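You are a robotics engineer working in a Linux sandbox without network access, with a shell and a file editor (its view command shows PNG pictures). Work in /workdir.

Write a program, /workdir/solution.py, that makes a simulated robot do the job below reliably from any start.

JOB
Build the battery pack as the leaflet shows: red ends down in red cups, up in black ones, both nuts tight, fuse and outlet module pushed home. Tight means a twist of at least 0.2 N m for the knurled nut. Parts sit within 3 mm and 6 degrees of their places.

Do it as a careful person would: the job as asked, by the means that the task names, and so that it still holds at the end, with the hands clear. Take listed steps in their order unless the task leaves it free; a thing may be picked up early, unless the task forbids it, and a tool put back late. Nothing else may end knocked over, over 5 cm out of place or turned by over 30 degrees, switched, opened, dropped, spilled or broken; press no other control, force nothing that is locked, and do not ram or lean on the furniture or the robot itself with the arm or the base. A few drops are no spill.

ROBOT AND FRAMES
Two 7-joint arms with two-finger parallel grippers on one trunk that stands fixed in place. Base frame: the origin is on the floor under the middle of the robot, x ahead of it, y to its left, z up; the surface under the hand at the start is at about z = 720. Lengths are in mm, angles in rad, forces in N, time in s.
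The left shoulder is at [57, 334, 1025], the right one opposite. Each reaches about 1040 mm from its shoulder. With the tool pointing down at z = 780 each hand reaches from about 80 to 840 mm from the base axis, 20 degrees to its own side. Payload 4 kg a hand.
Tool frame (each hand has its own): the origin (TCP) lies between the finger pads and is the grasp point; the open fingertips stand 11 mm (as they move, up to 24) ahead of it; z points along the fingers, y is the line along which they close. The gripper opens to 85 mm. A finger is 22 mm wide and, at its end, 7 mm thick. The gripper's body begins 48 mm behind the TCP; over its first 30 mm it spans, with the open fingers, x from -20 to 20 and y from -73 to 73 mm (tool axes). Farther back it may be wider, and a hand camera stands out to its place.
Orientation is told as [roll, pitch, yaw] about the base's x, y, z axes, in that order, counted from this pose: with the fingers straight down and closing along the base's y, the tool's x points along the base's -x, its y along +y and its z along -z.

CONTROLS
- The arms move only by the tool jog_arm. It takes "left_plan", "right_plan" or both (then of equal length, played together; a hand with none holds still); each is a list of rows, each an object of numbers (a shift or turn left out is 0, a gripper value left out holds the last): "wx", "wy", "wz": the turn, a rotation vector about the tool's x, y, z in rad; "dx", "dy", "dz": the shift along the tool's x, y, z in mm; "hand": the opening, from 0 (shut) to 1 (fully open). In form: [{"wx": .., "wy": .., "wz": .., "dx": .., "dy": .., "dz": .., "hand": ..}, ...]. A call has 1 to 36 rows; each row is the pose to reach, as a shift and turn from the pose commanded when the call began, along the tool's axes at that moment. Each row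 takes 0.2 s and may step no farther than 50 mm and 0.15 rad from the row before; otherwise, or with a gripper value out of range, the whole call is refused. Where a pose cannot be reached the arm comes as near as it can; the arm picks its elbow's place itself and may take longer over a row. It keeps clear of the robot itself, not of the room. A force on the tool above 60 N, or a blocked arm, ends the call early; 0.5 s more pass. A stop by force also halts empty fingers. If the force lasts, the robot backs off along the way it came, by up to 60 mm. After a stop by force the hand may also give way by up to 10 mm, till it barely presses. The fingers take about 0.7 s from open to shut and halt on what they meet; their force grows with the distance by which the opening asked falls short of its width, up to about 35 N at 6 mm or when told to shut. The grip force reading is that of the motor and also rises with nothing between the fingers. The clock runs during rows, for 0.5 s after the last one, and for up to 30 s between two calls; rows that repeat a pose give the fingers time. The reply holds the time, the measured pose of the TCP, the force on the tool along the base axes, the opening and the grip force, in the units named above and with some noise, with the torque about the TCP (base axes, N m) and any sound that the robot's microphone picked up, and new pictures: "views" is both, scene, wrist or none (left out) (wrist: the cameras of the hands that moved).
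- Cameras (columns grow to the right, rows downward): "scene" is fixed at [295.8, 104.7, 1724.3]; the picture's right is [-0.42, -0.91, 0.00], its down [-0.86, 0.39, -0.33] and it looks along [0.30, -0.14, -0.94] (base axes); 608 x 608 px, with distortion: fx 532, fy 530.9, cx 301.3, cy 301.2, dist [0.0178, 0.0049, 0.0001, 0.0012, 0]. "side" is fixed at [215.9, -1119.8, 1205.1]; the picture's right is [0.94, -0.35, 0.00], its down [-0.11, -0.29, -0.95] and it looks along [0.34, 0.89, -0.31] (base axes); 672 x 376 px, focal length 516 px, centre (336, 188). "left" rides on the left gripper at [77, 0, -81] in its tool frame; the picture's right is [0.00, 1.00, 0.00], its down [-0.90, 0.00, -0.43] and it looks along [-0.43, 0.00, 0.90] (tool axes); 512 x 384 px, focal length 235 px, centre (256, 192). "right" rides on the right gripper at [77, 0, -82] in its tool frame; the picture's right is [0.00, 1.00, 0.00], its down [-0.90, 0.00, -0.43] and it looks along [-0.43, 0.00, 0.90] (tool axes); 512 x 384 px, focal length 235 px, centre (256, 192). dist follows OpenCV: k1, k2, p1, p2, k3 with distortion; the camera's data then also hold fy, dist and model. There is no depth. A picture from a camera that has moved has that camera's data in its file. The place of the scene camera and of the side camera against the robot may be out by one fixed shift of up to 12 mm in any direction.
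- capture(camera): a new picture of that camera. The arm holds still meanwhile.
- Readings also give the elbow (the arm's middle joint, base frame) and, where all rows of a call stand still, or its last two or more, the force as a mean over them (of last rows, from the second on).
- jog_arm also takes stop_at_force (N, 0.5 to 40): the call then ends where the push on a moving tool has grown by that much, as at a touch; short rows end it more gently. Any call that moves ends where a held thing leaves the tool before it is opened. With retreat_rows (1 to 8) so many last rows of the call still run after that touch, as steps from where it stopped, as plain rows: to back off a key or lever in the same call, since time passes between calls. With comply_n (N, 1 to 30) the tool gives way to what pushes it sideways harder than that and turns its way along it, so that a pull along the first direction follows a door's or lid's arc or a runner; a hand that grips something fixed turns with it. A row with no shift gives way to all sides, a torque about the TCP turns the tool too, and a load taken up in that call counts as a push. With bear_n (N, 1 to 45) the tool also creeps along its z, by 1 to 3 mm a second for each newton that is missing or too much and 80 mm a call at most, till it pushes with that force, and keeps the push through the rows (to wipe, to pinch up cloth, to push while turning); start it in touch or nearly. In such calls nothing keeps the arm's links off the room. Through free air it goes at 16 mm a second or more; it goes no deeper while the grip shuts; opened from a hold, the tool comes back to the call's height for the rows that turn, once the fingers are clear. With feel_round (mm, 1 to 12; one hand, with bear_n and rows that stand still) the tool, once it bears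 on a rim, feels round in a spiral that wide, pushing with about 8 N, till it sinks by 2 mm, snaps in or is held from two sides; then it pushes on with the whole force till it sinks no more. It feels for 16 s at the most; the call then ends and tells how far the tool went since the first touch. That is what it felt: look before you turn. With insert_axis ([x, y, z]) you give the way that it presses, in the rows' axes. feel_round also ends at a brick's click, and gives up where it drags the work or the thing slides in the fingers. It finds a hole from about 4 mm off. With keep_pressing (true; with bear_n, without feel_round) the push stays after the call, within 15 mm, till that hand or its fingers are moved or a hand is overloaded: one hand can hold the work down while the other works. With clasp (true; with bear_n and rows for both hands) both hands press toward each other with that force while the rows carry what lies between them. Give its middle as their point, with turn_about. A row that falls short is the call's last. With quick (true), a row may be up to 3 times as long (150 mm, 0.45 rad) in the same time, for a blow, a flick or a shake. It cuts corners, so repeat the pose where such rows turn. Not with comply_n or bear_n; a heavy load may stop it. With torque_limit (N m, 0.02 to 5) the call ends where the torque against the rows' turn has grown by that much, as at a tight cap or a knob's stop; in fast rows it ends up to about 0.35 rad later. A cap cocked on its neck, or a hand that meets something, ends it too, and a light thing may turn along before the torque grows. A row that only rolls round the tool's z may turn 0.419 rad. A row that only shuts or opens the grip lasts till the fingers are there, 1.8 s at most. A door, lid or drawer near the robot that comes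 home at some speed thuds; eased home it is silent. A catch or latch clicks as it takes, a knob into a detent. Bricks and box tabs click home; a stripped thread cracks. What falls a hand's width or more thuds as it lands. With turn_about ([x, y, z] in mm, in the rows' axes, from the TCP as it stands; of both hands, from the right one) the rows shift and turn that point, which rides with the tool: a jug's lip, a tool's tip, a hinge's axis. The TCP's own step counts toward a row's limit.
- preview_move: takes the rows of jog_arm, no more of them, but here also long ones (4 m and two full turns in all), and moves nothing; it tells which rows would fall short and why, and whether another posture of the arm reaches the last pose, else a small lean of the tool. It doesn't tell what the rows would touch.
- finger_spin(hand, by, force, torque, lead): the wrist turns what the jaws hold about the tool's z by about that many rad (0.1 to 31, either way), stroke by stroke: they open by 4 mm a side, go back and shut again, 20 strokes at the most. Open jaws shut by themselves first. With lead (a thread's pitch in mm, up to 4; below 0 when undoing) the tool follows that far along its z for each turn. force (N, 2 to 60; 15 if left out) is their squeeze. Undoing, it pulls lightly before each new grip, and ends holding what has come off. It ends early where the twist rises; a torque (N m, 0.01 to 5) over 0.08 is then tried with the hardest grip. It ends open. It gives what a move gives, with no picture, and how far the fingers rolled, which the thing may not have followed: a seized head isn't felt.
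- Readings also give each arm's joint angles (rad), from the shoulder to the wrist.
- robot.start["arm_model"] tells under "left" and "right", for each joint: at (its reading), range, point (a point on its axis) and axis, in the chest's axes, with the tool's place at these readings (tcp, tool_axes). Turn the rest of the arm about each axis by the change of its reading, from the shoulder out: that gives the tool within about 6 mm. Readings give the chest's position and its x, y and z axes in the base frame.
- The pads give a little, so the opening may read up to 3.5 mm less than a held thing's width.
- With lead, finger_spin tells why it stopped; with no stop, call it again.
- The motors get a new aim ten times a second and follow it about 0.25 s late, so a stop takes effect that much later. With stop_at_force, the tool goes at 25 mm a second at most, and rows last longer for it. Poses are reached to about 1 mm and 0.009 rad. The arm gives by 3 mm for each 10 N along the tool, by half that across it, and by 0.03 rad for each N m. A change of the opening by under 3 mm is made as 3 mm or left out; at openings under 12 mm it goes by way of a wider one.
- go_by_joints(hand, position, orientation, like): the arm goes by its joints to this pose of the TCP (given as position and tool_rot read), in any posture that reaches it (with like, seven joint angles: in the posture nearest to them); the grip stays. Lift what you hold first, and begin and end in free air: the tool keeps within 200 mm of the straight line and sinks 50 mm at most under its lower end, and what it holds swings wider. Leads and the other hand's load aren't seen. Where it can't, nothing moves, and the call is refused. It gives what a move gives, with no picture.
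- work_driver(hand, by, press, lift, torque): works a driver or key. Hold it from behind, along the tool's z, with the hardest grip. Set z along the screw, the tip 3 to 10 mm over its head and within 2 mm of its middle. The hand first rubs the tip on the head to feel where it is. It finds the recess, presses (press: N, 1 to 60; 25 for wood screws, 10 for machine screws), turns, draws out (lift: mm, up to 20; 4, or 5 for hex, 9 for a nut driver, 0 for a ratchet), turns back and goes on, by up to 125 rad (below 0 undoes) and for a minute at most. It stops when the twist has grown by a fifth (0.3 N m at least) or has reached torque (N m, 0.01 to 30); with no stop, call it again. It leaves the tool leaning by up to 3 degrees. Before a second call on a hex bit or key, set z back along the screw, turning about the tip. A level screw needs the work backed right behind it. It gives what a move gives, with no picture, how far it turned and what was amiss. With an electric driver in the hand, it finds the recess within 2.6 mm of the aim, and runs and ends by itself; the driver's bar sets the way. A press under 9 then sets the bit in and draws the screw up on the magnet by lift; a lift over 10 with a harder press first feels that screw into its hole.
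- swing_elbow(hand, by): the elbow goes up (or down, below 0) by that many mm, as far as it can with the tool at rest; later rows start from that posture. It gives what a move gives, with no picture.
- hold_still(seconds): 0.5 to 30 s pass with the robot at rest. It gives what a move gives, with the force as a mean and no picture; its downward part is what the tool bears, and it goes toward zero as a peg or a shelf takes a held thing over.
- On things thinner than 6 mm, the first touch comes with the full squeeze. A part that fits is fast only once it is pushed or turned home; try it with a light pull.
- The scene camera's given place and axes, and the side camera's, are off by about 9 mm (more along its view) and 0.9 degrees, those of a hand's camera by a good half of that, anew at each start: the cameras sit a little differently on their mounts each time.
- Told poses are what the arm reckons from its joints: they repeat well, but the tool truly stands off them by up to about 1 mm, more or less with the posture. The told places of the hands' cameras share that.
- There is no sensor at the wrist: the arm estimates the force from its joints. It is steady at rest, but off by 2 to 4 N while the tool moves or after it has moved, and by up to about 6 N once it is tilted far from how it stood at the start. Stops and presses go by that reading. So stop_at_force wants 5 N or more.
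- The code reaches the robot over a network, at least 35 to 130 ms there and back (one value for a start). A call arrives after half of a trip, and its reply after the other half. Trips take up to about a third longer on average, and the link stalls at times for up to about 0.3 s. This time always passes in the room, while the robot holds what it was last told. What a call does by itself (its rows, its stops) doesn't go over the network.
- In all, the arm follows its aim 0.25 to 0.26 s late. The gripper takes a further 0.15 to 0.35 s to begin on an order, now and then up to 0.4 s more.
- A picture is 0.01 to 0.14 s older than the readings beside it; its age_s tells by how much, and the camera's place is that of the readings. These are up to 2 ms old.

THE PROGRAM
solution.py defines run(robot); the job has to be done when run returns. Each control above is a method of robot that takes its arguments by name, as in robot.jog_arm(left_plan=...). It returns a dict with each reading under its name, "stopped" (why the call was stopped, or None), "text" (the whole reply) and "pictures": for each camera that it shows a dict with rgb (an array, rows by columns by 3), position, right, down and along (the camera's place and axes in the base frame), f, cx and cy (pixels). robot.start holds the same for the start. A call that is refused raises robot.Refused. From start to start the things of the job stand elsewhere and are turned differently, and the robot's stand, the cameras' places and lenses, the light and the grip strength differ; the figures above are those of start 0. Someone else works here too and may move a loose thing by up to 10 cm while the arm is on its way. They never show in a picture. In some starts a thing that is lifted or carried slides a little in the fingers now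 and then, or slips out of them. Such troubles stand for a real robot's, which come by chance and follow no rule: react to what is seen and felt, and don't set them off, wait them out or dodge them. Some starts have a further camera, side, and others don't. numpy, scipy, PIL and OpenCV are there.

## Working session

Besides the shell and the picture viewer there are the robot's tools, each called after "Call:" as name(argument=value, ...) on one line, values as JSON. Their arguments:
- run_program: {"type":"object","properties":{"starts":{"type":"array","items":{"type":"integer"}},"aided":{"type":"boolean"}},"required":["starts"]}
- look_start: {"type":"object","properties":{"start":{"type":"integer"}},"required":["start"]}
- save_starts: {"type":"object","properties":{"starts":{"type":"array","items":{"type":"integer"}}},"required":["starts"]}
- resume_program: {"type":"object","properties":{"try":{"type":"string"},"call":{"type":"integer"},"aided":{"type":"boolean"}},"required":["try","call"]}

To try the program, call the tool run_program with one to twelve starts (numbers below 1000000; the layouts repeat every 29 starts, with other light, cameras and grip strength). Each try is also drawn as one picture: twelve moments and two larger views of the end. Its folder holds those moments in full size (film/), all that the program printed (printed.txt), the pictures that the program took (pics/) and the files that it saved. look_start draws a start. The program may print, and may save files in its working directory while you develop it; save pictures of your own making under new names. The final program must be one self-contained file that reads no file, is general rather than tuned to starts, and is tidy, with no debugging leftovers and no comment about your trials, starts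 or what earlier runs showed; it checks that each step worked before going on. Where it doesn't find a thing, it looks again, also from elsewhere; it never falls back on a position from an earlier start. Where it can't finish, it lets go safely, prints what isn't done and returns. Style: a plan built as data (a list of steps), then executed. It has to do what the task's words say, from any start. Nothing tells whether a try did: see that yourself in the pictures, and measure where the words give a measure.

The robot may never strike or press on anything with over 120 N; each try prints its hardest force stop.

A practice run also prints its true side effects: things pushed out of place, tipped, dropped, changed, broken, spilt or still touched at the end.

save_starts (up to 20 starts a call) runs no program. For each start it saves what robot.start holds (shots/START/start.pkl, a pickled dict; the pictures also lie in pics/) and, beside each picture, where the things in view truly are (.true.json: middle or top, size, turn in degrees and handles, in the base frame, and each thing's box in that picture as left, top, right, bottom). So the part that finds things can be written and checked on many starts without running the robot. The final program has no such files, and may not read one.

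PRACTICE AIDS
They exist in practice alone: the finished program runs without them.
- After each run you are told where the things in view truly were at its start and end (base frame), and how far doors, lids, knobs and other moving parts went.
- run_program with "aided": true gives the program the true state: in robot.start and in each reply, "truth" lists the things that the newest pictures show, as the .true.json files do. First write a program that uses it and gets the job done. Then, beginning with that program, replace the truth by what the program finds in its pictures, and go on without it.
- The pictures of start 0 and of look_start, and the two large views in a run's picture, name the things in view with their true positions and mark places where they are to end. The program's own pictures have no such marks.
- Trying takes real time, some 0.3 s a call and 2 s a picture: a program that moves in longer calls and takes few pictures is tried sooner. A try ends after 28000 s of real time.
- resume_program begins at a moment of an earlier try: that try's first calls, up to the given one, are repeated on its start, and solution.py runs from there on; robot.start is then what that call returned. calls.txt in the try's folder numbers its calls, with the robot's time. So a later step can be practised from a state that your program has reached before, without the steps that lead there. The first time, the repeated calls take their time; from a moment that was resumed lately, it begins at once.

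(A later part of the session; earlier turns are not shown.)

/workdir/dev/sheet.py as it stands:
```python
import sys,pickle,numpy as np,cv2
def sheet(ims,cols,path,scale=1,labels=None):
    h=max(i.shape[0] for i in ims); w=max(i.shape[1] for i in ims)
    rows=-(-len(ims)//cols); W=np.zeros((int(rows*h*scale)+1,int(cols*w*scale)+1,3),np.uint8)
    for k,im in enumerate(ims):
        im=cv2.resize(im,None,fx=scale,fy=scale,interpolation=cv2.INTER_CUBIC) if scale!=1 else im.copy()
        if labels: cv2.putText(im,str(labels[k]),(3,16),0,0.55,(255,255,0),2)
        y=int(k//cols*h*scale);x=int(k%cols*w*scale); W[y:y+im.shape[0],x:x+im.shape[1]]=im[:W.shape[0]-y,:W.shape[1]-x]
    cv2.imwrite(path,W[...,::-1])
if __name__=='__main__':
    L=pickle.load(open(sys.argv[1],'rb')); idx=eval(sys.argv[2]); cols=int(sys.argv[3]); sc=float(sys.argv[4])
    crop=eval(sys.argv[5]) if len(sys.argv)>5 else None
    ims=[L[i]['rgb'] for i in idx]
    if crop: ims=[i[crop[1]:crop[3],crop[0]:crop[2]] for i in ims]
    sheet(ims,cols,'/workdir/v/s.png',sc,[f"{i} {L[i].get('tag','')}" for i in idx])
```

```bash
cd /workdir; ls runs; cat runs/*_start1/printed.txt | cut -c1-220; tail -qn1 runs/*/printed.txt
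```

```text
003_start0
004_start1
004_start10
004_start21
004_start6
16 ['lithium cell', 'lithium cell', 'lithium cell', 'lithium cell', 'lithium cell', 'lithium cell', 'lithium cell', 'lithium cell', 'spacer sleeve', 'spacer sleeve', 'cell holder', 'red link', 'blue link', 'black link', 
left gj [ 450  450 1000] err [-0.3  0.  -0.4] [-0.17  0.11 -0.11] q [-1.17  0.79 -1.63  1.68  0.79  1.54  2.62] dq [ 0.04  0.02  0.05 -0.03  0.01 -0.02  0.02] move 1.1 dt 3.4
clock: 3.4
left_position: [449.7, 450.0, 999.6]
left_tool_rot: [-0.003, 0.002, -0.002]
left_force: [3.1, 0.0, 0.5]
left_ft_torque: [0.02, 0.26, 0.01]
left_opening: 85.2
left_finger_force: 0.3
left_joint angles: [-1.131, 0.808, -1.576, 1.649, 0.805, 1.52, 2.642]
left_elbow: [177.1, 605.9, 1320.0]
right_position: [479.2, -256.2, 999.0]
right_tool_rot: [-0.002, 0.0, 0.003]
right_force: [0.2, -0.5, -1.6]
right_ft_torque: [0.05, 0.05, 0.0]
right_opening: 85.2
right_finger_force: 0.0
right_joint angles: [-0.449, 0.478, -0.934, 1.602, 0.4, 1.265, 2.59]
right_elbow: [227.0, -419.0, 1401.0]
chest position: [-0.0, 0.0, 1024.8]
chest axes: [[1.0, 0.0001, 0.0], [-0.0001, 1.0, 0.0], [0.0, 0.0, 1.0]]
right gj [ 663. -101.  915.] err [-0.   0.6 -0. ] [-0.24  0.01 -0.04] q [-0.02  0.91 -0.88  1.14  0.75  1.21  2.69] dq [ 0.03  0.01  0.04 -0.03 -0.01 -0.01  0.01] move 0.5 dt 2.2
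right gj [676. -96. 920.] err [-0.4 -0.3 -0. ] [-0.17  0.03  0.35] q [ 0.54  0.64  0.28  1.55 -0.36  0.47  0.28] dq [-0.02 -0.01 -0.02  0.01  0.03 -0.   -0.02] move 2.4 dt 8.0
right gj [ 706. -157.  895.] err [ 0.  -0.4  0. ] [-0.04 -0.21 -0.09] q [ 0.11  0.91  0.    0.97 -0.36  1.18 -1.73] dq [ 0.01 -0.    0.04  0.01 -0.03  0.    0.02] move 2.0 dt 6.6
right gj [ 706. -159.  893.] err [-0.6  0.   0.1] [0.01 0.2  0.22] q [-0.27  0.97 -0.42  1.17 -0.52  0.99  1.72] dq [-0.    0.02 -0.01 -0.01  0.01  0.   -0.  ] move 3.4 dt 10.8
right gj [655. -25. 902.] err [-0.3  0.1  0.5] [ 0.01 -0.15  0.05] q [0.63 0.91 0.   0.94 0.36 1.22 1.7 ] dq [-0.01 -0.   -0.02  0.01  0.02 -0.   -0.01] move 0.9 dt 3.6
right gj [640. -94. 856.] err [0.3 0.3 0.1] [0.14 0.02 0.07] q [0.47 0.66 0.   1.81 1.14 0.18 1.76] dq [-0.01 -0.   -0.01 -0.    0.01 -0.   -0.  ] move 1.0 dt 4.0
right gj [ 643. -350.  836.] err [ 0.3 -0.1 -0.2] [ 0.   -0.11  0.21] q [-0.04  0.67  0.    1.71 -0.04  0.41  0.07] dq [-0.01 -0.   -0.    0.   -0.01 -0.    0.01] move 1.7 dt 5.7
right gj [ 653. -397.  846.] err [0.3 0.1 0.7] [-0.29  0.1   0.02] q [-0.33  0.86  0.    1.3  -0.51  1.04 -1.31] dq [ 0.01 -0.    0.03 -0.   -0.01  0.01  0.01] move 1.4 dt 5.0
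right gj [ 606. -350.  836.] err [-0.1  0.2 -0.4] [ 0.28 -0.07  0.08] q [-0.27  0.61 -0.3   2.11 -0.64 -0.21 -2.4 ] dq [-0.03  0.02 -0.03 -0.01 -0.03 -0.01  0.04] move 1.3 dt 4.5
right gj [ 587. -350.  965.] err [ 0.1 -0.3  0.5] [ 0.   -0.11  0.02] q [-0.34  0.39 -0.41  1.74  0.24  0.7  -0.17] dq [-0.    0.01  0.   -0.01  0.   -0.    0.  ] move 2.2 dt 7.3
right gj [ 450 -450 1000] err [-0.4  0.1 -0.3] [-0.17 -0.23  0.11] q [ 0.32  0.38  0.86  1.68 -0.3   1.23 -2.53] dq [ 0.01 -0.03 -0.01  0.03  0.03 -0.01 -0.01] move 2.4 dt 7.8
left gj [663. -59. 915.] err [-0.2 -0.2 -0.2] [-0.02  0.28 -0.02] q [ 0.38  1.07 -0.78  0.69  0.75  1.39  2.64] dq [ 0.02  0.02  0.02 -0.03 -0.01  0.    0.01] move 1.5 dt 4.8
left gj [676. -64. 920.] err [-0.3 -0.1 -0.1] [ 0.19 -0.21 -0.  ] q [ 0.75  0.8   0.24  1.23 -0.06  0.62 -0.24] dq [-0.01 -0.01 -0.03  0.01  0.04 -0.   -0.03] move 2.9 dt 9.2
left gj [706.  -3. 895.] err [-0.3 -0.  -0.7] [-0.09 -0.13 -0.  ] q [ 0.35  1.02  0.    0.73 -0.32  1.22 -2.01] dq [ 0.   -0.01  0.02  0.01 -0.02 -0.01  0.01] move 1.7 dt 6.0
left gj [706.  -1. 893.] err [-0.1 -0.2 -0.3] [0.19 0.03 0.21] q [ 0.    0.99 -0.42  1.12 -0.53  0.83  1.52] dq [-0.01  0.02 -0.04 -0.01  0.05 -0.02 -0.03] move 3.5 dt 11.1
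NO IK left [ 655. -135.  902.] 758.8961420838714
left gj [640. -66. 856.] err [ 0.3 -0.1  0.2] [-0.09  0.01 -0.04] q [0.87 0.83 0.24 1.46 0.41 0.37 2.21] dq [-0.02 -0.01 -0.04  0.    0.06  0.01 -0.04] move 0.9 dt 3.6
left gj [484.  40. 837.] err [0.  1.1 0.8] [-0.15 -0.02  0.03] q [1.22 0.66 0.58 2.01 0.17 0.18 2.16] dq [-0.01 -0.02 -0.01  0.02  0.08 -0.   -0.06] move 0.5 dt 2.3
left gj [550.  97. 854.] err [ 0.5  0.3 -0.3] [-0.11 -0.32 -0.18] q [ 0.25  0.69  0.    1.59 -0.47  0.83 -1.51] dq [ 0.   -0.    0.01  0.   -0.01 -0.    0.02] move 3.6 dt 11.3
left gj [525.  40. 846.] err [ 0.  -0.5  0.6] [ 0.22 -0.11  0.17] q [ 0.87  0.64  0.29  1.76  0.09  0.48 -0.74] dq [-0.01 -0.01 -0.01  0.01  0.03  0.   -0.03] move 0.8 dt 3.2
left gj [687. 200. 975.] err [ 0.4 -0.6  0.1] [0.11 0.   0.02] q [ 0.24  0.61  0.    1.3   0.11  0.9  -0.3 ] dq [ 0.01  0.    0.01 -0.   -0.01  0.    0.  ] move 0.6 dt 2.5
154.7618329524994
54.72214698791504
154.7618329524994
166.54227137565613
151.22177577018738
151.59289002418518
```

```bash
cd /workdir; python3 dev/sheet.py runs/004_start10/log.pkl "[0,1,2,3,4,5,9,15,19]" 3 1
```

```text
(no output)
```

View /workdir/v/s.png

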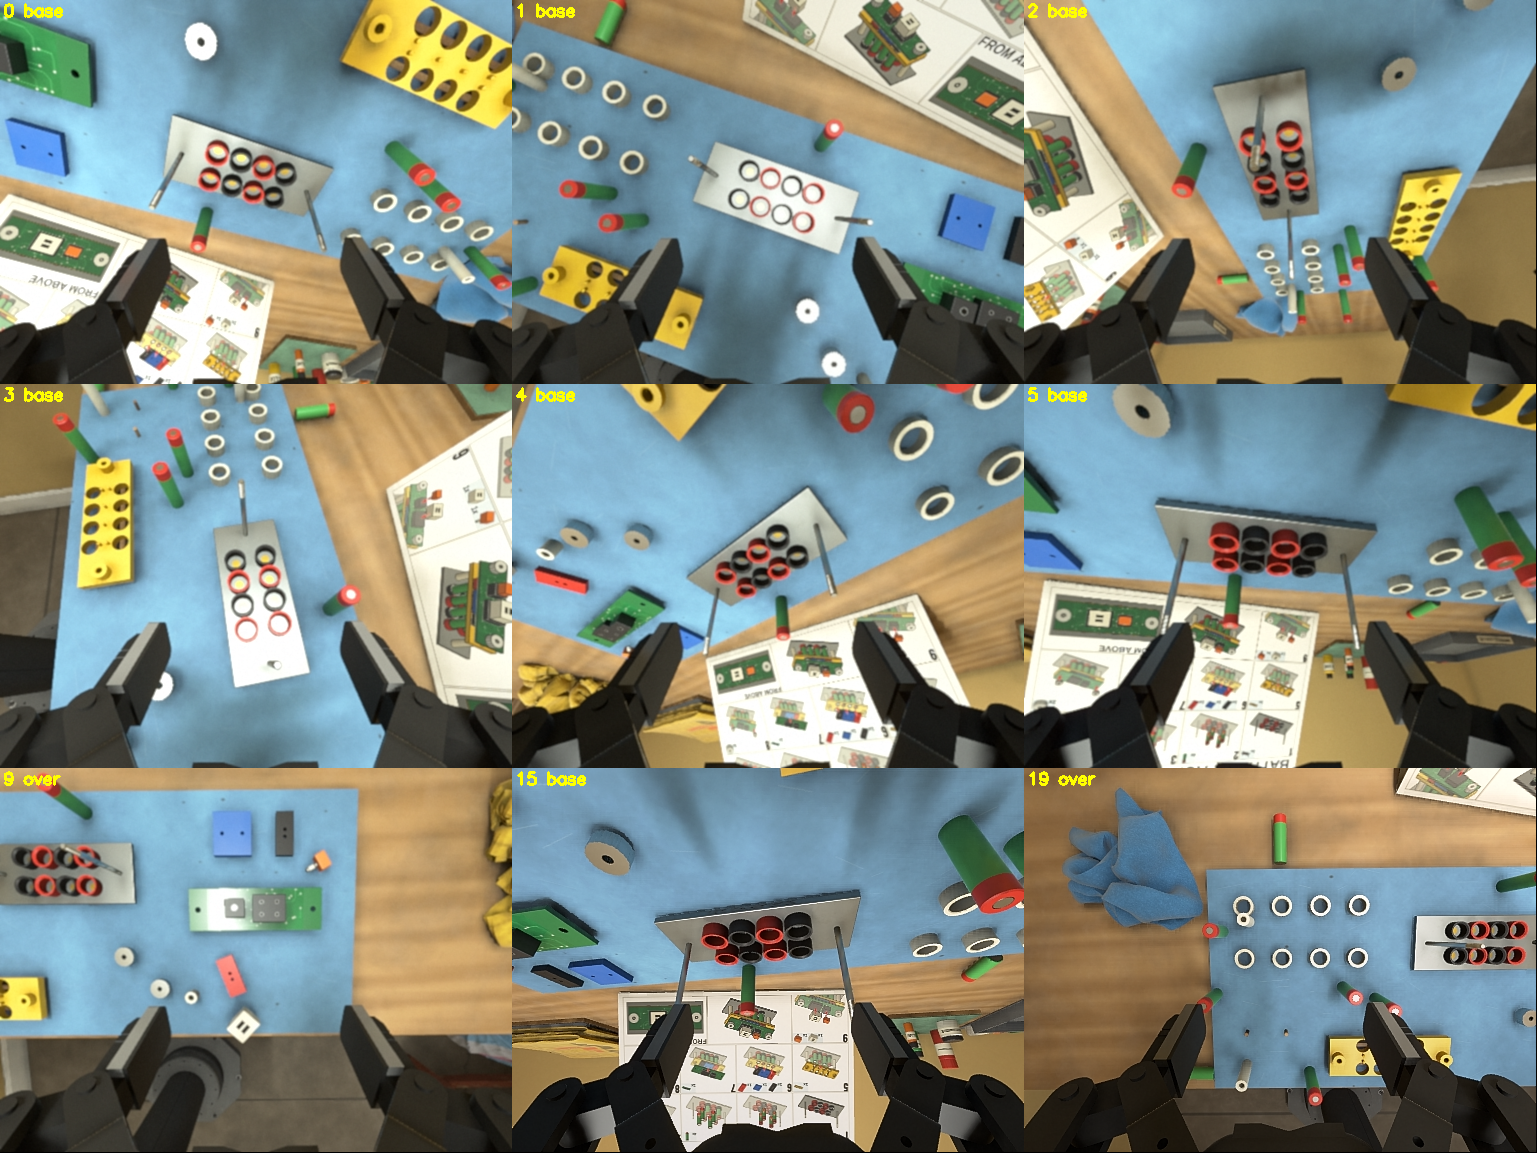

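```bash
mkdir -p /workdir/src; cd /workdir; cat > src/10_geometry.py <<'E'
import itertools
from collections import namedtuple

import cv2
import numpy as np
from scipy import ndimage
from scipy.spatial.transform import Rotation

# ---------------------------------------------------------------------------
# Geometry. Poses are 4 x 4 matrices; lengths are in mm.
# ---------------------------------------------------------------------------

X, Y, Z = np.eye(3)
norm = np.linalg.norm
inv = np.linalg.inv


def unit(v):
    return np.asarray(v, float) / (norm(v, axis=-1, keepdims=True) + 1e-12)


def pose(position=(0, 0, 0), axes=None):
    T = np.eye(4)
    T[:3, 3] = position
    if axes is not None:
        T[:3, :3] = axes
    return T


def shift(x=0.0, y=0.0, z=0.0):
    return pose((x, y, z))


def twist(v):
    """The pose with shift v[:3] and rotation vector v[3:]."""
    return pose(v[:3], cv2.Rodrigues(np.array(v[3:], float))[0])


def untwist(T):
    return np.r_[T[:3, 3], Rotation.from_matrix(T[:3, :3]).as_rotvec()]


def turn(axis, degrees):
    return twist(np.r_[0, 0, 0, unit(axis) * np.radians(degrees)])


def about(point, T):
    """The motion T, taken about a point instead of the origin."""
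    return pose(point) @ T @ pose(-np.asarray(point, float))


def apply(T, points):
    return np.asarray(points, float) @ T[:3, :3].T + T[:3, 3]


def angle(a, b):
    return float(np.degrees(np.arccos(np.clip(unit(a) @ unit(b), -1, 1))))


def gap(A, B):
    """Distance (mm) and angle (degrees) between two poses."""
    v = untwist(inv(A) @ B)
    return norm(v[:3]), np.degrees(norm(v[3:]))


def spaced(low, high, step):
    """Middles of equal pieces, about `step` long, of a span."""
    n = max(1, int(round((high - low) / step)))
    return low + (np.arange(n) + 0.5) * (high - low) / n


Solid = namedtuple("Solid", "round frame half colour")


def box(centre, size, colour=None, axes=None):
    return Solid(False, pose(centre, axes), np.array(size, float) / 2, colour)


def cylinder(x, y, radius, low, high, colour=None):
    return Solid(True, shift(x, y, (low + high) / 2), np.array([radius, radius, (high - low) / 2]), colour)


def moved(T, solids):
    return [s._replace(frame=T @ s.frame) for s in solids]


class Solids:
    """A set of boxes and cylinders that answers distance and line-of-sight questions."""

    def __init__(self, solids):
        self.items = list(solids)
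        frames = np.array([s.frame for s in self.items]).reshape(-1, 4, 4)
        self.axes, self.centres = frames[:, :3, :3], frames[:, :3, 3]
        self.half = np.array([s.half for s in self.items]).reshape(-1, 3)
        self.round = np.array([s.round for s in self.items], bool)
        self.extent = np.einsum("mij,mj->mi", np.abs(self.axes), self.half)

    def near(self, low, high):
        return np.flatnonzero(((self.centres + self.extent > low) & (self.centres - self.extent < high)).all(1))

    def local(self, points, which):
        return (points[None] - self.centres[which, None]) @ self.axes[which]

    def distance(self, points, cap=15.0):
        """Signed distance from each point to the nearest solid, `cap` at most."""
        least = np.full(len(points), float(cap))
        if not len(points):
            return least
        for i in self.near(points.min(0) - cap, points.max(0) + cap):
            close = np.flatnonzero((np.abs(points - self.centres[i]) < self.extent[i] + cap).all(1))
            q = np.abs((points[close] - self.centres[i]) @ self.axes[i])
            if self.round[i]:
                q = np.c_[np.hypot(q[:, 0], q[:, 1]) - self.half[i, 0], q[:, 2] - self.half[i, 2]]
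            else:
                q = q - self.half[i]
            least[close] = np.minimum(least[close], norm(np.maximum(q, 0), axis=1) + np.minimum(q.max(1), 0))
        return least

    def hides(self, points, eye, grow=0.0):
        """Which points have a solid (grown by `grow`) between themselves and the eye."""
        if not len(points):
            return np.zeros(0, bool)
        which = self.near(np.minimum(points.min(0), eye) - 5, np.maximum(points.max(0), eye) + 5)
        start = self.local(points, which)
        ray = self.local(eye[None], which) - start
        ray[np.abs(ray) < 1e-9] = 1e-9
        half = np.maximum(self.half[which, None] + grow, 1e-3)
        a, b = (-half - start) / ray, (half - start) / ray
        enter, leave = np.minimum(a, b).max(2), np.maximum(a, b).min(2)
        square = (ray[..., :2] ** 2).sum(2)
        middle = -(ray[..., :2] * start[..., :2]).sum(2) / square
        spread = middle ** 2 - ((start[..., :2] ** 2).sum(2) - half[..., 0] ** 2) / square
        spread = np.sign(spread) * np.sqrt(np.abs(spread))
        is_round = self.round[which, None]
        enter = np.where(is_round, np.maximum(enter, middle - spread), enter)
        leave = np.where(is_round, np.minimum(leave, middle + spread), leave)
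        return (np.maximum(enter, 0) < np.minimum(leave, 1)).any(0)


def circle(x, y, z, radius, step=2.0):
    """Points and tangents of a level circle, as rows of six numbers."""
    a = spaced(0, 2 * np.pi, min(step / radius, 0.6))
    c, s, o = np.cos(a), np.sin(a), np.zeros_like(a)
    return np.c_[x + radius * c, y + radius * s, z + o, -s, c, o]


def line(a, b, step=2.0):
    a, b = np.array(a, float), np.array(b, float)
    length = norm(b - a)
    trim = min(1.0, length / 4)
    t = spaced(trim, length - trim, step)[:, None]
    return np.c_[a + t * unit(b - a), 0 * t + unit(b - a)]


def rectangle(x, y, z, length, width):
    corners = [(x + i * length / 2, y + j * width / 2, z) for i, j in ((1, 1), (-1, 1), (-1, -1), (1, -1))]
    return np.vstack([line(corners[i - 1], corners[i]) for i in range(4)])


def carried(T, rows):
    """Rows of point and direction, moved by T."""
    return np.c_[apply(T, rows[:, :3]), rows[:, 3:] @ T[:3, :3].T]


def solid_edges(solid):
    h = solid.half
    if solid.round:
        rows = [circle(0, 0, z, h[0]) for z in (-h[2], h[2])]
    else:
        corners = [np.array(c) for c in itertools.product((-1, 1), repeat=3)]
        rows = [line(a * h, b * h) for a, b in itertools.combinations(corners, 2) if (a != b).sum() == 1]
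    return carried(solid.frame, np.vstack(rows))


def solid_skin(solid, step):
    """Points and outward normals spread over the surface of a solid."""
    h, rows = solid.half, []
    if solid.round:
        ring = circle(0, 0, 0, h[0], step)[:, :3]
        rows += [np.c_[ring + z * Z, ring / h[0]] for z in spaced(-h[2], h[2], step)]
        disc = np.vstack([circle(0, 0, 0, r, step)[:, :3] for r in spaced(0, h[0], step)])
        rows += [np.c_[disc + side * h[2] * Z, 0 * disc + side * Z] for side in (-1, 1)]
    else:
        for k, side in itertools.product(range(3), (-1, 1)):
            spans = [[side * h[k]] if i == k else spaced(-h[i], h[i], step) for i in range(3)]
            grid = np.array(list(itertools.product(*spans)))
            rows.append(np.c_[grid, 0 * grid + side * np.eye(3)[k]])
    return carried(solid.frame, np.vstack(rows))
E
cat > dev/meas.py <<'E'
import sys,pickle,glob
exec(open('/workdir/src/10_geometry.py').read())
sys.path.insert(0,'/workdir/dev')
from sheet import sheet
np.set_printoptions(precision=2,suppress=True,linewidth=200)
R0=np.diag([-1.,1,-1])
def toolpose(rd,h): return pose(rd[h+'_position'],Rotation.from_euler('xyz',rd[h+'_tool_rot']).as_matrix()@R0)
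class V:
    def __init__(s,p):
        s.p=p; s.cam=p['cam']; s.T=pose(p['position'],Rotation.from_matrix(np.c_[p['right'],p['down'],p['along']]).as_matrix())
        s.im=cv2.GaussianBlur(p['rgb'].astype(np.float32),(0,0),0.6); s.f=p['f']; s.c=np.array([p['cx'],p['cy']])-.5
        gx=cv2.Sobel(s.im,cv2.CV_32F,1,0)/8; gy=cv2.Sobel(s.im,cv2.CV_32F,0,1)/8; s.g=np.dstack([gx,gy])
    def proj(s,T,P):
        q=(P-T[:3,3])@T[:3,:3]; return q[...,:2]/q[...,2:]*s.f+s.c
    def strength(s,uv,n):
        sh=uv.shape[:-1]; m=uv.reshape(len(uv),-1,2).astype(np.float32)
        g=np.concatenate([cv2.remap(s.g[...,:3].copy(),m,None,cv2.INTER_CUBIC),cv2.remap(s.g[...,3:].copy(),m,None,cv2.INTER_CUBIC)],-1)
        return norm(g[...,:3]*n[:,None,:1]+g[...,3:]*n[:,None,1:],axis=-1)
def fixedcircle(x,y,z,r,n=24):
    a=np.arange(n)*2*np.pi/n; c,s,o=np.cos(a),np.sin(a),0*a
    return np.c_[x+r*c,y+r*s,z+o,-s,c,o]
def fixedline(a,b,n):
    a,b=np.array(a,float),np.array(b,float); t=np.linspace(.08,.92,n)[:,None]; return np.c_[a+t*(b-a),0*t+unit(b-a)]
def outline(solids,marks,eye):
    rows=list(marks)
    for s in solids:
        h=s.half
        if s.round:
            e=apply(inv(s.frame),eye); d=np.hypot(e[0],e[1]); a0=np.arctan2(e[1],e[0]); b=np.arccos(min(1,h[0]/d))
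            r=[fixedcircle(0,0,z,h[0],24) for z in(-h[2],h[2])]
            for a in(a0-b,a0+b): r.append(fixedline([h[0]*np.cos(a),h[0]*np.sin(a),-h[2]],[h[0]*np.cos(a),h[0]*np.sin(a),h[2]],12))
        else:
            cs=[np.array(c) for c in itertools.product((-1,1),repeat=3)]
            r=[fixedline(a*h,b*h,20 if a[2]==b[2] else 5) for a,b in itertools.combinations(cs,2) if (a!=b).sum()==1]
        rows.append(carried(s.frame,np.vstack(r)))
    return np.vstack(rows)
def grip_mask(v,uv):
    return (uv[:,1]>205)&((np.abs(uv[:,0]-256)>70)|(uv[:,1]>330))
def measure(build,dims,obs,cams=None,free_cams=True,sched=(6,5,4,3,3,2,2,1.5,1.5,1.5),draw=None,dof=(0,1,5),search=12,crop=True,scale=3,usemask=True):
    """obs: list of (run key, pose, [views]); dims: dict name->(value,sigma)"""
    names=list(dims); d0=np.array([dims[k][0] for k in names],float); ds=np.array([dims[k][1] for k in names],float)
    keys=sorted({(r,v.cam) for r,_,vs in obs for v in vs}); cams=cams or {}
    nd=len(names); no=len(dof)*len(obs); x=np.zeros(nd+no+6*len(keys))
    sig=np.r_[ds,np.tile(np.array([20,20,20,.5,.5,.5])[list(dof)],len(obs)),np.tile([5,5,5,.01,.01,.01] if free_cams else [1e-4]*3+[1e-7]*3,len(keys))]
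    def state(x):
        D=dict(zip(names,d0+x[:nd])); Ts=[]
        for i,(r,T,vs) in enumerate(obs):
            t=np.zeros(6); t[list(dof)]=x[nd+len(dof)*i:nd+len(dof)*(i+1)]; Ts.append(about(T[:3,3],twist(t))@T)
        C={k:cams.get(k,np.eye(4))@twist(x[nd+no+6*j:nd+no+6*j+6]) for j,k in enumerate(keys)}
        return D,Ts,C
    def allpts(x):
        D,Ts,C=state(x); solids,marks=build(D); out=[]
        for (r,_,vs),T in zip(obs,Ts):
            for v in vs:
                Tc=inv(T)@v.T@C[r,v.cam]; rows=outline(solids,marks,Tc[:3,3]); out.append((v,Tc,rows,v.proj(Tc,rows[:,:3])))
        return out,solids
    for it,R in enumerate(sched):
        out,solids=allpts(x); S=Solids(solids); M=[]
        for v,Tc,rows,uv in out:
            t=unit(v.proj(Tc,rows[:,:3]+.1*rows[:,3:])-uv); n=np.c_[-t[:,1],t[:,0]]
            ok=~S.hides(rows[:,:3],Tc[:3,3],-.15)&(uv>4).all(1)&(uv<[507,379]).all(1)
            if usemask: ok&=~grip_mask(v,uv)
            k=np.flatnonzero(ok); sh=np.zeros(2)
            if len(k)<5: M.append((k,np.zeros((0,2)),np.zeros(0),np.zeros(0))); continue
            if it<1 and search:
                g=np.array(list(itertools.product(np.arange(-search,search+1.),repeat=2))); sc=np.sqrt(v.strength(uv[k,None]+g,n[k])).sum(0); sh=g[sc.argmax()]; R=3
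            o=np.arange(-R-.25,R+.26,.25); st=v.strength(uv[k,None]+sh+o[None,:,None]*n[k,None],n[k])
            pk=(st[:,1:-1]>=st[:,:-2])&(st[:,1:-1]>st[:,2:]); val=pk*st[:,1:-1]*np.exp(-.5*(o[1:-1]/R*1.5)**2); j=val.argmax(1)+1; i=np.arange(len(k))
            a,b,c=st[i,j-1],st[i,j],st[i,j+1]; off=o[j]+.25*np.clip(.5*(a-c)/np.minimum(a-2*b+c,-1e-6),-1,1)
            w=np.clip((b-3)/10,0,1)*(val.max(1)>0)
            M.append((k,n[k],((uv[k]+sh)*n[k]).sum(1)+off,w))
        def res(x): return np.concatenate([(uv[k]*n).sum(1)-tg for (v,Tc,rows,uv),(k,n,tg,w) in zip(allpts(x)[0],M)])
        w=np.concatenate([m[3] for m in M]); r0=res(x); J=np.zeros((len(r0),len(x)))
        for i in range(len(x) if free_cams else nd+no):
            e=np.zeros(len(x)); e[i]=sig[i]*1e-3; J[:,i]=(res(x+e)-r0)*1e3
        dx=np.zeros(len(x))
        for k in range(6):
            r=r0+J@dx; ww=w/(1+(r/(R/3 if it or not search else 8/(k+1)))**2)
            dx=-np.linalg.solve(J.T@(J*ww[:,None])+np.eye(len(x)),J.T@(ww*r0)+x/sig)
        x=x+dx*sig
    r=res(x); D,Ts,C=state(x)
    print('median res',np.median(np.abs(r[w>.5])),{k:round(float(v),2) for k,v in D.items()})
    if draw is not None:
        ims=[]; out=allpts(x)[0]
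        for i in draw:
            v,Tc,rows,uv=out[i]; im=cv2.resize(v.p['rgb'],None,fx=scale,fy=scale,interpolation=cv2.INTER_CUBIC); u=(uv[M[i][0]]+.5)*scale-.5
            for q in u: cv2.circle(im,(int(round(q[0])),int(round(q[1]))),1,(255,0,255),-1)
            if len(u): lo=np.maximum(u.min(0)-20,0).astype(int); hi=(u.max(0)+20).astype(int); im=im[lo[1]:hi[1],lo[0]:hi[0]]
            ims.append(im)
        sheet(ims,min(3,len(ims)),'/workdir/v/s.png')
    # per view shift
    out=allpts(x)[0]; sh=[]
    for (v,Tc,rows,uv),(k,n,tg,w) in zip(out,M):
        r=(uv[k]*n).sum(1)-tg; w=w/(1+(r/.5)**2); sh.append(np.linalg.solve(n.T@(n*w[:,None])+1e-3*np.eye(2),n.T@(w*r)))
    return D,Ts,C,np.array(sh)
def load(run): return [V(p) for p in pickle.load(open(f'/workdir/runs/{run}/log.pkl','rb'))]
E
cat > dev/m1.py <<'E'
from meas import *
runs={'004_start1':-80,'004_start10':-30,'004_start21':-80,'004_start6':-180}
L={r:load(r) for r in runs}
for h in('left','right'):
    m=np.array([untwist(inv(toolpose(v.p['read'],h))@v.T) for v in L['004_start10'] if v.cam==h]); print(h,m.mean(0)*[1,1,1,1e3,1e3,1e3],m.std(0)*[1,1,1,1e3,1e3,1e3])
def build(d):
    s=[box((0,0,d['t']/2),(d['w'],d['l'],d['t']))]; m=[]
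    for i in(-1,1):
        s.append(cylinder(0,i*d['ry'],d['rr'],d['t'],d['rh']))
        for j in(-1.5,-.5,.5,1.5):
            s.append(cylinder(i*d['px']/2,j*d['py'],d['ro'],d['t'],d['ch'])); m.append(fixedcircle(i*d['px']/2,j*d['py'],d['ch'],d['ri']))
    return s,m
dims=dict(t=(6,3),w=(80,5),l=(190,5),ry=(80,3),rr=(3,1),rh=(120,10),px=(35,2),py=(27,1),ro=(13,1),ri=(10,1),ch=(19,4))
obs=[(r,shift(720,y,732),[v for v in L[r] if v.p['tag']=='base']) for r,y in runs.items()]
D,Ts,C,sh=measure(build,dims,obs,draw=[0,1,2,3,4,5],dof=(0,1,2,5),sched=(6,5,5,4,4,3,3,2,2,1.5,1.5,1.5))
for T in Ts: print(untwist(T)*[1,1,1,57.3,57.3,57.3])
for k,c in C.items(): print(k,untwist(c)*[1,1,1,57.3,57.3,57.3])
print(sh.std(0),np.abs(sh).max(0))
pickle.dump(C,open('cams4.pkl','wb'))
E
cd dev; time python3 m1.py
```

```text
left [  76.7    -0.01  -81.01 -348.86 -348.31 1541.35] [0.38 0.68 0.2  0.88 1.23 0.45]
right [  76.86    0.05  -81.88 -349.14 -348.89 1540.79] [0.73 0.67 0.36 0.79 1.49 0.39]
median res 0.37032717744037313 {'t': 1.62, 'w': 79.32, 'l': 189.38, 'ry': 78.25, 'rr': 2.72, 'rh': 112.21, 'px': 36.05, 'py': 27.11, 'ro': 12.56, 'ri': 9.24, 'ch': 14.51}
[720.12 -89.68 740.4    0.     0.     0.64]
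[720.25 -40.33 739.46   0.     0.     0.55]
[720.65 -91.67 739.99   0.     0.    -0.85]
[ 718.88 -190.97  740.      0.      0.     -0.59]
('004_start1', 'left') [ 3.91 -1.3   5.84 -0.17 -0.27 -0.44]
('004_start1', 'right') [ 2.03 -1.76 -3.26  0.46 -0.03 -1.05]
('004_start10', 'left') [-1.56 -1.71 -9.66 -0.4  -0.01 -0.01]
('004_start10', 'right') [-0.33  0.78 -1.17  0.07  0.17 -0.2 ]
('004_start21', 'left') [-6.36  6.25 -5.98  0.31  0.06 -0.99]
('004_start21', 'right') [ 2.52  1.37  2.21  0.17 -0.45  0.7 ]
('004_start6', 'left') [ 1.54  6.91 -2.05  1.61  1.09  0.56]
('004_start6', 'right') [ 0.31 -4.24 -2.76 -0.27 -0.55  0.19]
[0.19 0.12] [0.48 0.3 ]
real	1m12.569s
user	1m10.942s
sys	0m1.361s
```

View /workdir/v/s.png

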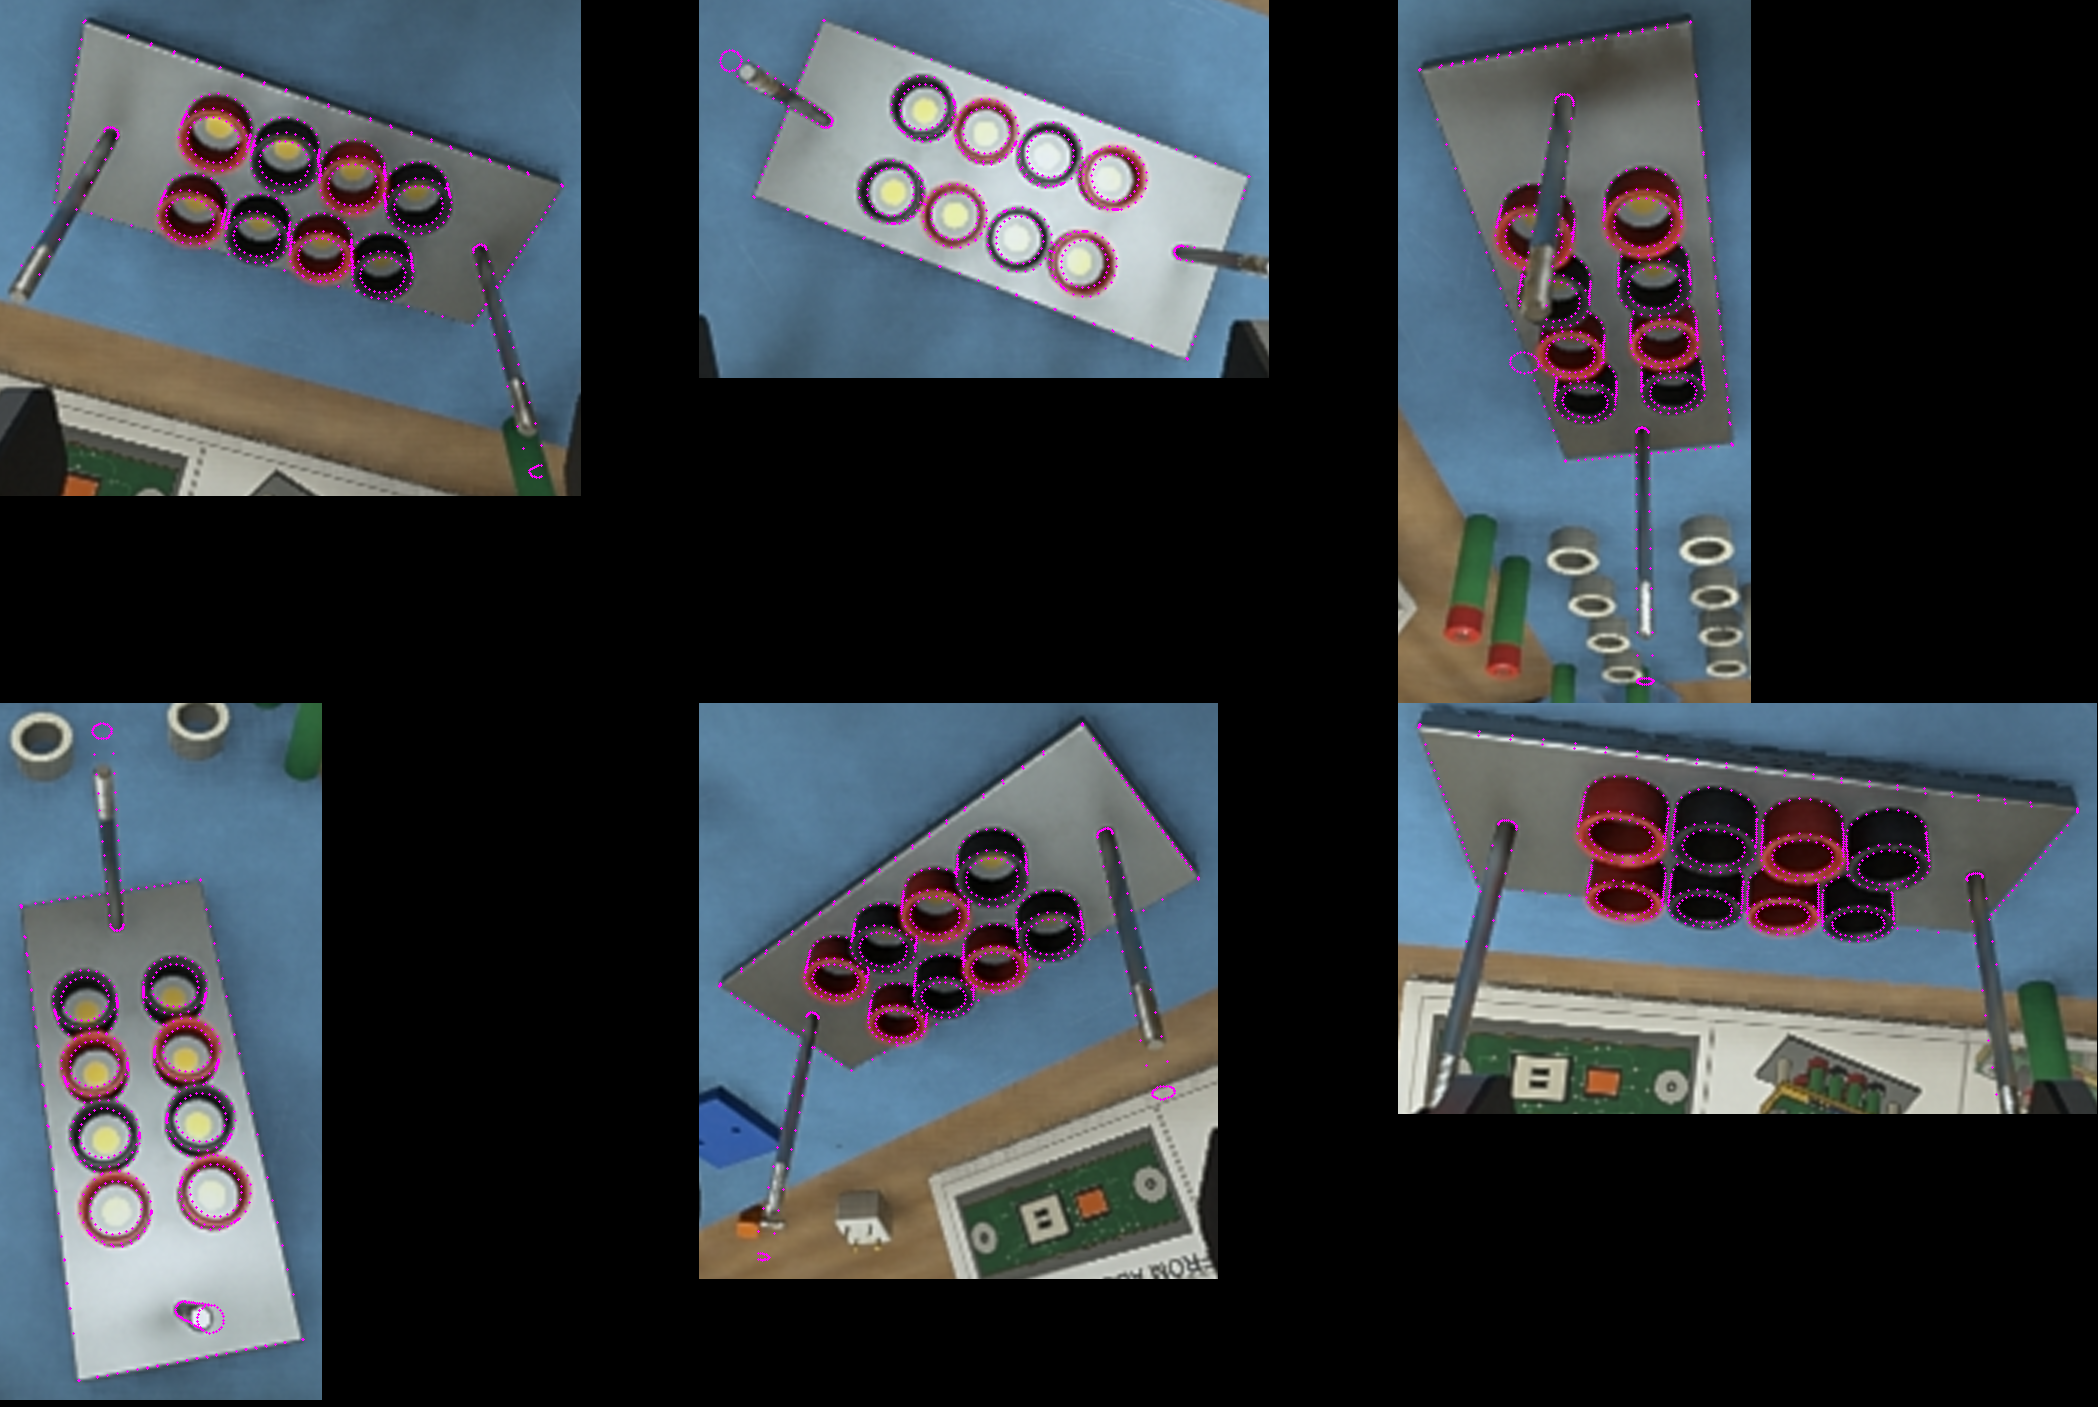

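```bash
cd /workdir/dev; cat > m2.py <<'E'
from meas import *
runs={'004_start1':-90,'004_start10':-40,'004_start21':-91,'004_start6':-191}
L={r:load(r) for r in runs}; C=pickle.load(open('cams4.pkl','rb'))
def build(d):
    s=[box((0,0,-5),(d['w'],d['l'],10))]; m=[]
    for i in(-1,1):
        s.append(cylinder(0,i*d['ry'],d['rr'],0,d['rh']))
        for j in(-1.5,-.5,.5,1.5):
            s.append(cylinder(i*d['px']/2,j*d['py'],d['ro'],0,d['ch'])); m.append(fixedcircle(i*d['px']/2,j*d['py'],d['ch'],d['ri']))
    return s,m
dims=dict(w=(80,5),l=(190,5),ry=(78,3),rr=(3,1),rh=(103,10),px=(36,2),py=(27,1),ro=(12.7,1),ri=(9.7,1),ch=(12,4))
obs=[(r,shift(720,y,742),[v for v in L[r] if v.p['tag']=='base']) for r,y in runs.items()]
D,Ts,C,sh=measure(build,dims,obs,cams=C,draw=[0,2,4],dof=(0,1,2,5),sched=(3,3,2,2,1.5,1.5,1.5,1.2,1.2),search=0)
for T in Ts: print(untwist(T)*[1,1,1,57.3,57.3,57.3])
for k,c in C.items(): print(k,untwist(c)*[1,1,1,57.3,57.3,57.3])
print(sh.std(0),np.abs(sh).max(0))
pickle.dump(C,open('cams4.pkl','wb'))
def build(d):
    s=[box((0,0,d['t']/2),(d['w'],d['l'],d['t']))]; m=[]
    for i in(-1,1):
        s.append(cylinder(0,i*d['ry'],d['br'],d['t'],d['bh'])); m.append(fixedcircle(0,i*d['ry'],d['bh'],d['bi']))
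        for j in(-1.5,-.5,.5,1.5): m.append(fixedcircle(i*d['px']/2,j*d['py'],d['t'],d['ri']))
        s+=[cylinder(i*d['pa'],1.5*d['py'],d['pr'],d['t'],d['ph']),cylinder(i*d['pb'],-1.5*d['py'],d['pr'],d['t'],d['ph']),cylinder(0,i*d['pc'],d['pr'],d['t'],d['ph'])]
    return s,m
dims=dict(t=(8,3),w=(59,3),l=(180,3),ry=(78,2),br=(9,2),bh=(20,3),bi=(3.5,1),px=(36,2),py=(27,1),ri=(10,1),pa=(4.5,1),pb=(4.5,1),pc=(13.5,1),pr=(1.6,.5),ph=(14,3))
obs=[(r,shift(550,y+130,740),[v for v in L[r] if v.p['tag']=='holder']) for r,y in runs.items()]
D,Ts,_,sh=measure(build,dims,obs,cams=C,free_cams=False,draw=[0,1,2],dof=(0,1,2,5),sched=(3,3,2,2,1.5,1.5,1.5,1.2,1.2),search=0,usemask=True)
for T in Ts: print(untwist(T)*[1,1,1,57.3,57.3,57.3])
print(sh.std(0),np.abs(sh).max(0))
import shutil; shutil.copy('../v/s.png','../v/a.png')
def build(d):
    s=[box((0,0,d['t']/2),(d['w'],d['l'],d['t'])),box((0,d['fy'],(d['t']+d['fh'])/2),(d['fw'],d['fl'],d['fh']-d['t'])),box((0,d['oy'],(d['t']+d['oh'])/2),(d['ow'],d['ol'],d['oh']-d['t']))]
    m=[fixedcircle(0,d['fy'],d['fh'],d['fr'])]
    for i in(-1,1):
        m.append(fixedcircle(0,i*d['ry'],d['t'],d['bi']))
        for j in(-1,1): m.append(fixedcircle(i*d['ox'],d['oy']+j*d['oyy'],d['oh'],d['or']))
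    return s,m
dims=dict(t=(8,3),w=(57,3),l=(180,3),ry=(78,2),bi=(3.5,1),fy=(26,3),fw=(24,3),fl=(26,3),fh=(24,3),oy=(-19,3),ow=(36,3),ol=(42,3),oh=(24,3),fr=(3,1),ox=(8,2),oyy=(10,2))
dims['or']=(1.8,1)
obs=[(r,shift(670,y-260,740),[v for v in L[r] if v.p['tag']=='board']) for r,y in runs.items()]
D,Ts,_,sh=measure(build,dims,obs,cams=C,free_cams=False,draw=[0,1,2],dof=(0,1,2,5),sched=(4,4,3,3,2,2,1.5,1.5,1.5,1.2,1.2),search=0,usemask=True)
for T in Ts: print(untwist(T)*[1,1,1,57.3,57.3,57.3])
print(sh.std(0),np.abs(sh).max(0))
a=cv2.imread('../v/a.png');b=cv2.imread('../v/s.png'); sheet([a[...,::-1],b[...,::-1]],1,'../v/s.png',0.75)
E
time python3 m2.py
```

```text
median res 0.33905531226125163 {'w': 78.89, 'l': 188.62, 'ry': 78.02, 'rr': 2.76, 'rh': 103.9, 'px': 35.99, 'py': 27.04, 'ro': 12.52, 'ri': 9.2, 'ch': 12.73}
[720.06 -89.61 742.15   0.     0.     0.61]
[720.25 -40.33 741.28   0.     0.     0.7 ]
[720.7  -91.66 741.86   0.     0.    -0.75]
[ 718.91 -190.94  741.84    0.      0.     -0.63]
('004_start1', 'left') [ 3.85 -1.93  6.55 -0.28 -0.24 -0.35]
('004_start1', 'right') [ 2.04 -1.78 -2.7   0.46 -0.03 -1.02]
('004_start10', 'left') [-1.02 -1.72 -8.84 -0.4  -0.11 -0.13]
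('004_start10', 'right') [-0.45  0.77 -1.01  0.07  0.21 -0.34]
('004_start21', 'left') [-7.96  5.4  -5.37  0.04  0.36 -0.64]
('004_start21', 'right') [ 2.24  1.6   3.13  0.22 -0.39  0.62]
('004_start6', 'left') [ 0.91  8.26 -2.09  1.92  1.23  0.64]
('004_start6', 'right') [ 0.49 -4.37 -1.96 -0.3  -0.6   0.2 ]
[0.17 0.11] [0.42 0.27]
median res 0.42749431992075415 {'t': 10.15, 'w': 58.69, 'l': 180.18, 'ry': 77.77, 'br': 8.63, 'bh': 19.9, 'bi': 3.15, 'px': 35.56, 'py': 26.77, 'ri': 9.62, 'pa': 6.39, 'pb': 4.41, 'pc': 13.6, 'pr': 1.23, 'ph': 13.87}
[550.98  40.17 739.89   0.     0.     1.03]
[551.39  89.15 739.17   0.     0.     0.83]
[548.52  39.01 741.71   0.     0.     0.58]
[547.87 -59.94 740.95   0.     0.    -0.26]
[0.1  0.07] [0.18 0.12]
median res 0.3370805062725424 {'t': 0.57, 'w': 56.71, 'l': 179.95, 'ry': 78.12, 'bi': 3.51, 'fy': 27.22, 'fw': 24.06, 'fl': 25.76, 'fh': 19.09, 'oy': -17.62, 'ow': 36.09, 'ol': 43.65, 'oh': 14.6, 'fr': 4.17, 'ox': 7.94, 'oyy': 9.96, 'or': 1.36}
[ 669.76 -348.62  745.26    0.      0.      0.81]
[ 669.34 -299.99  744.76    0.      0.      0.96]
[ 670.58 -351.71  745.03    0.      0.     -0.74]
[ 668.99 -450.72  744.49    0.      0.     -1.19]
[0.14 0.09] [0.27 0.24]
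real	0m53.122s
user	0m56.457s
sys	0m0.531s
```

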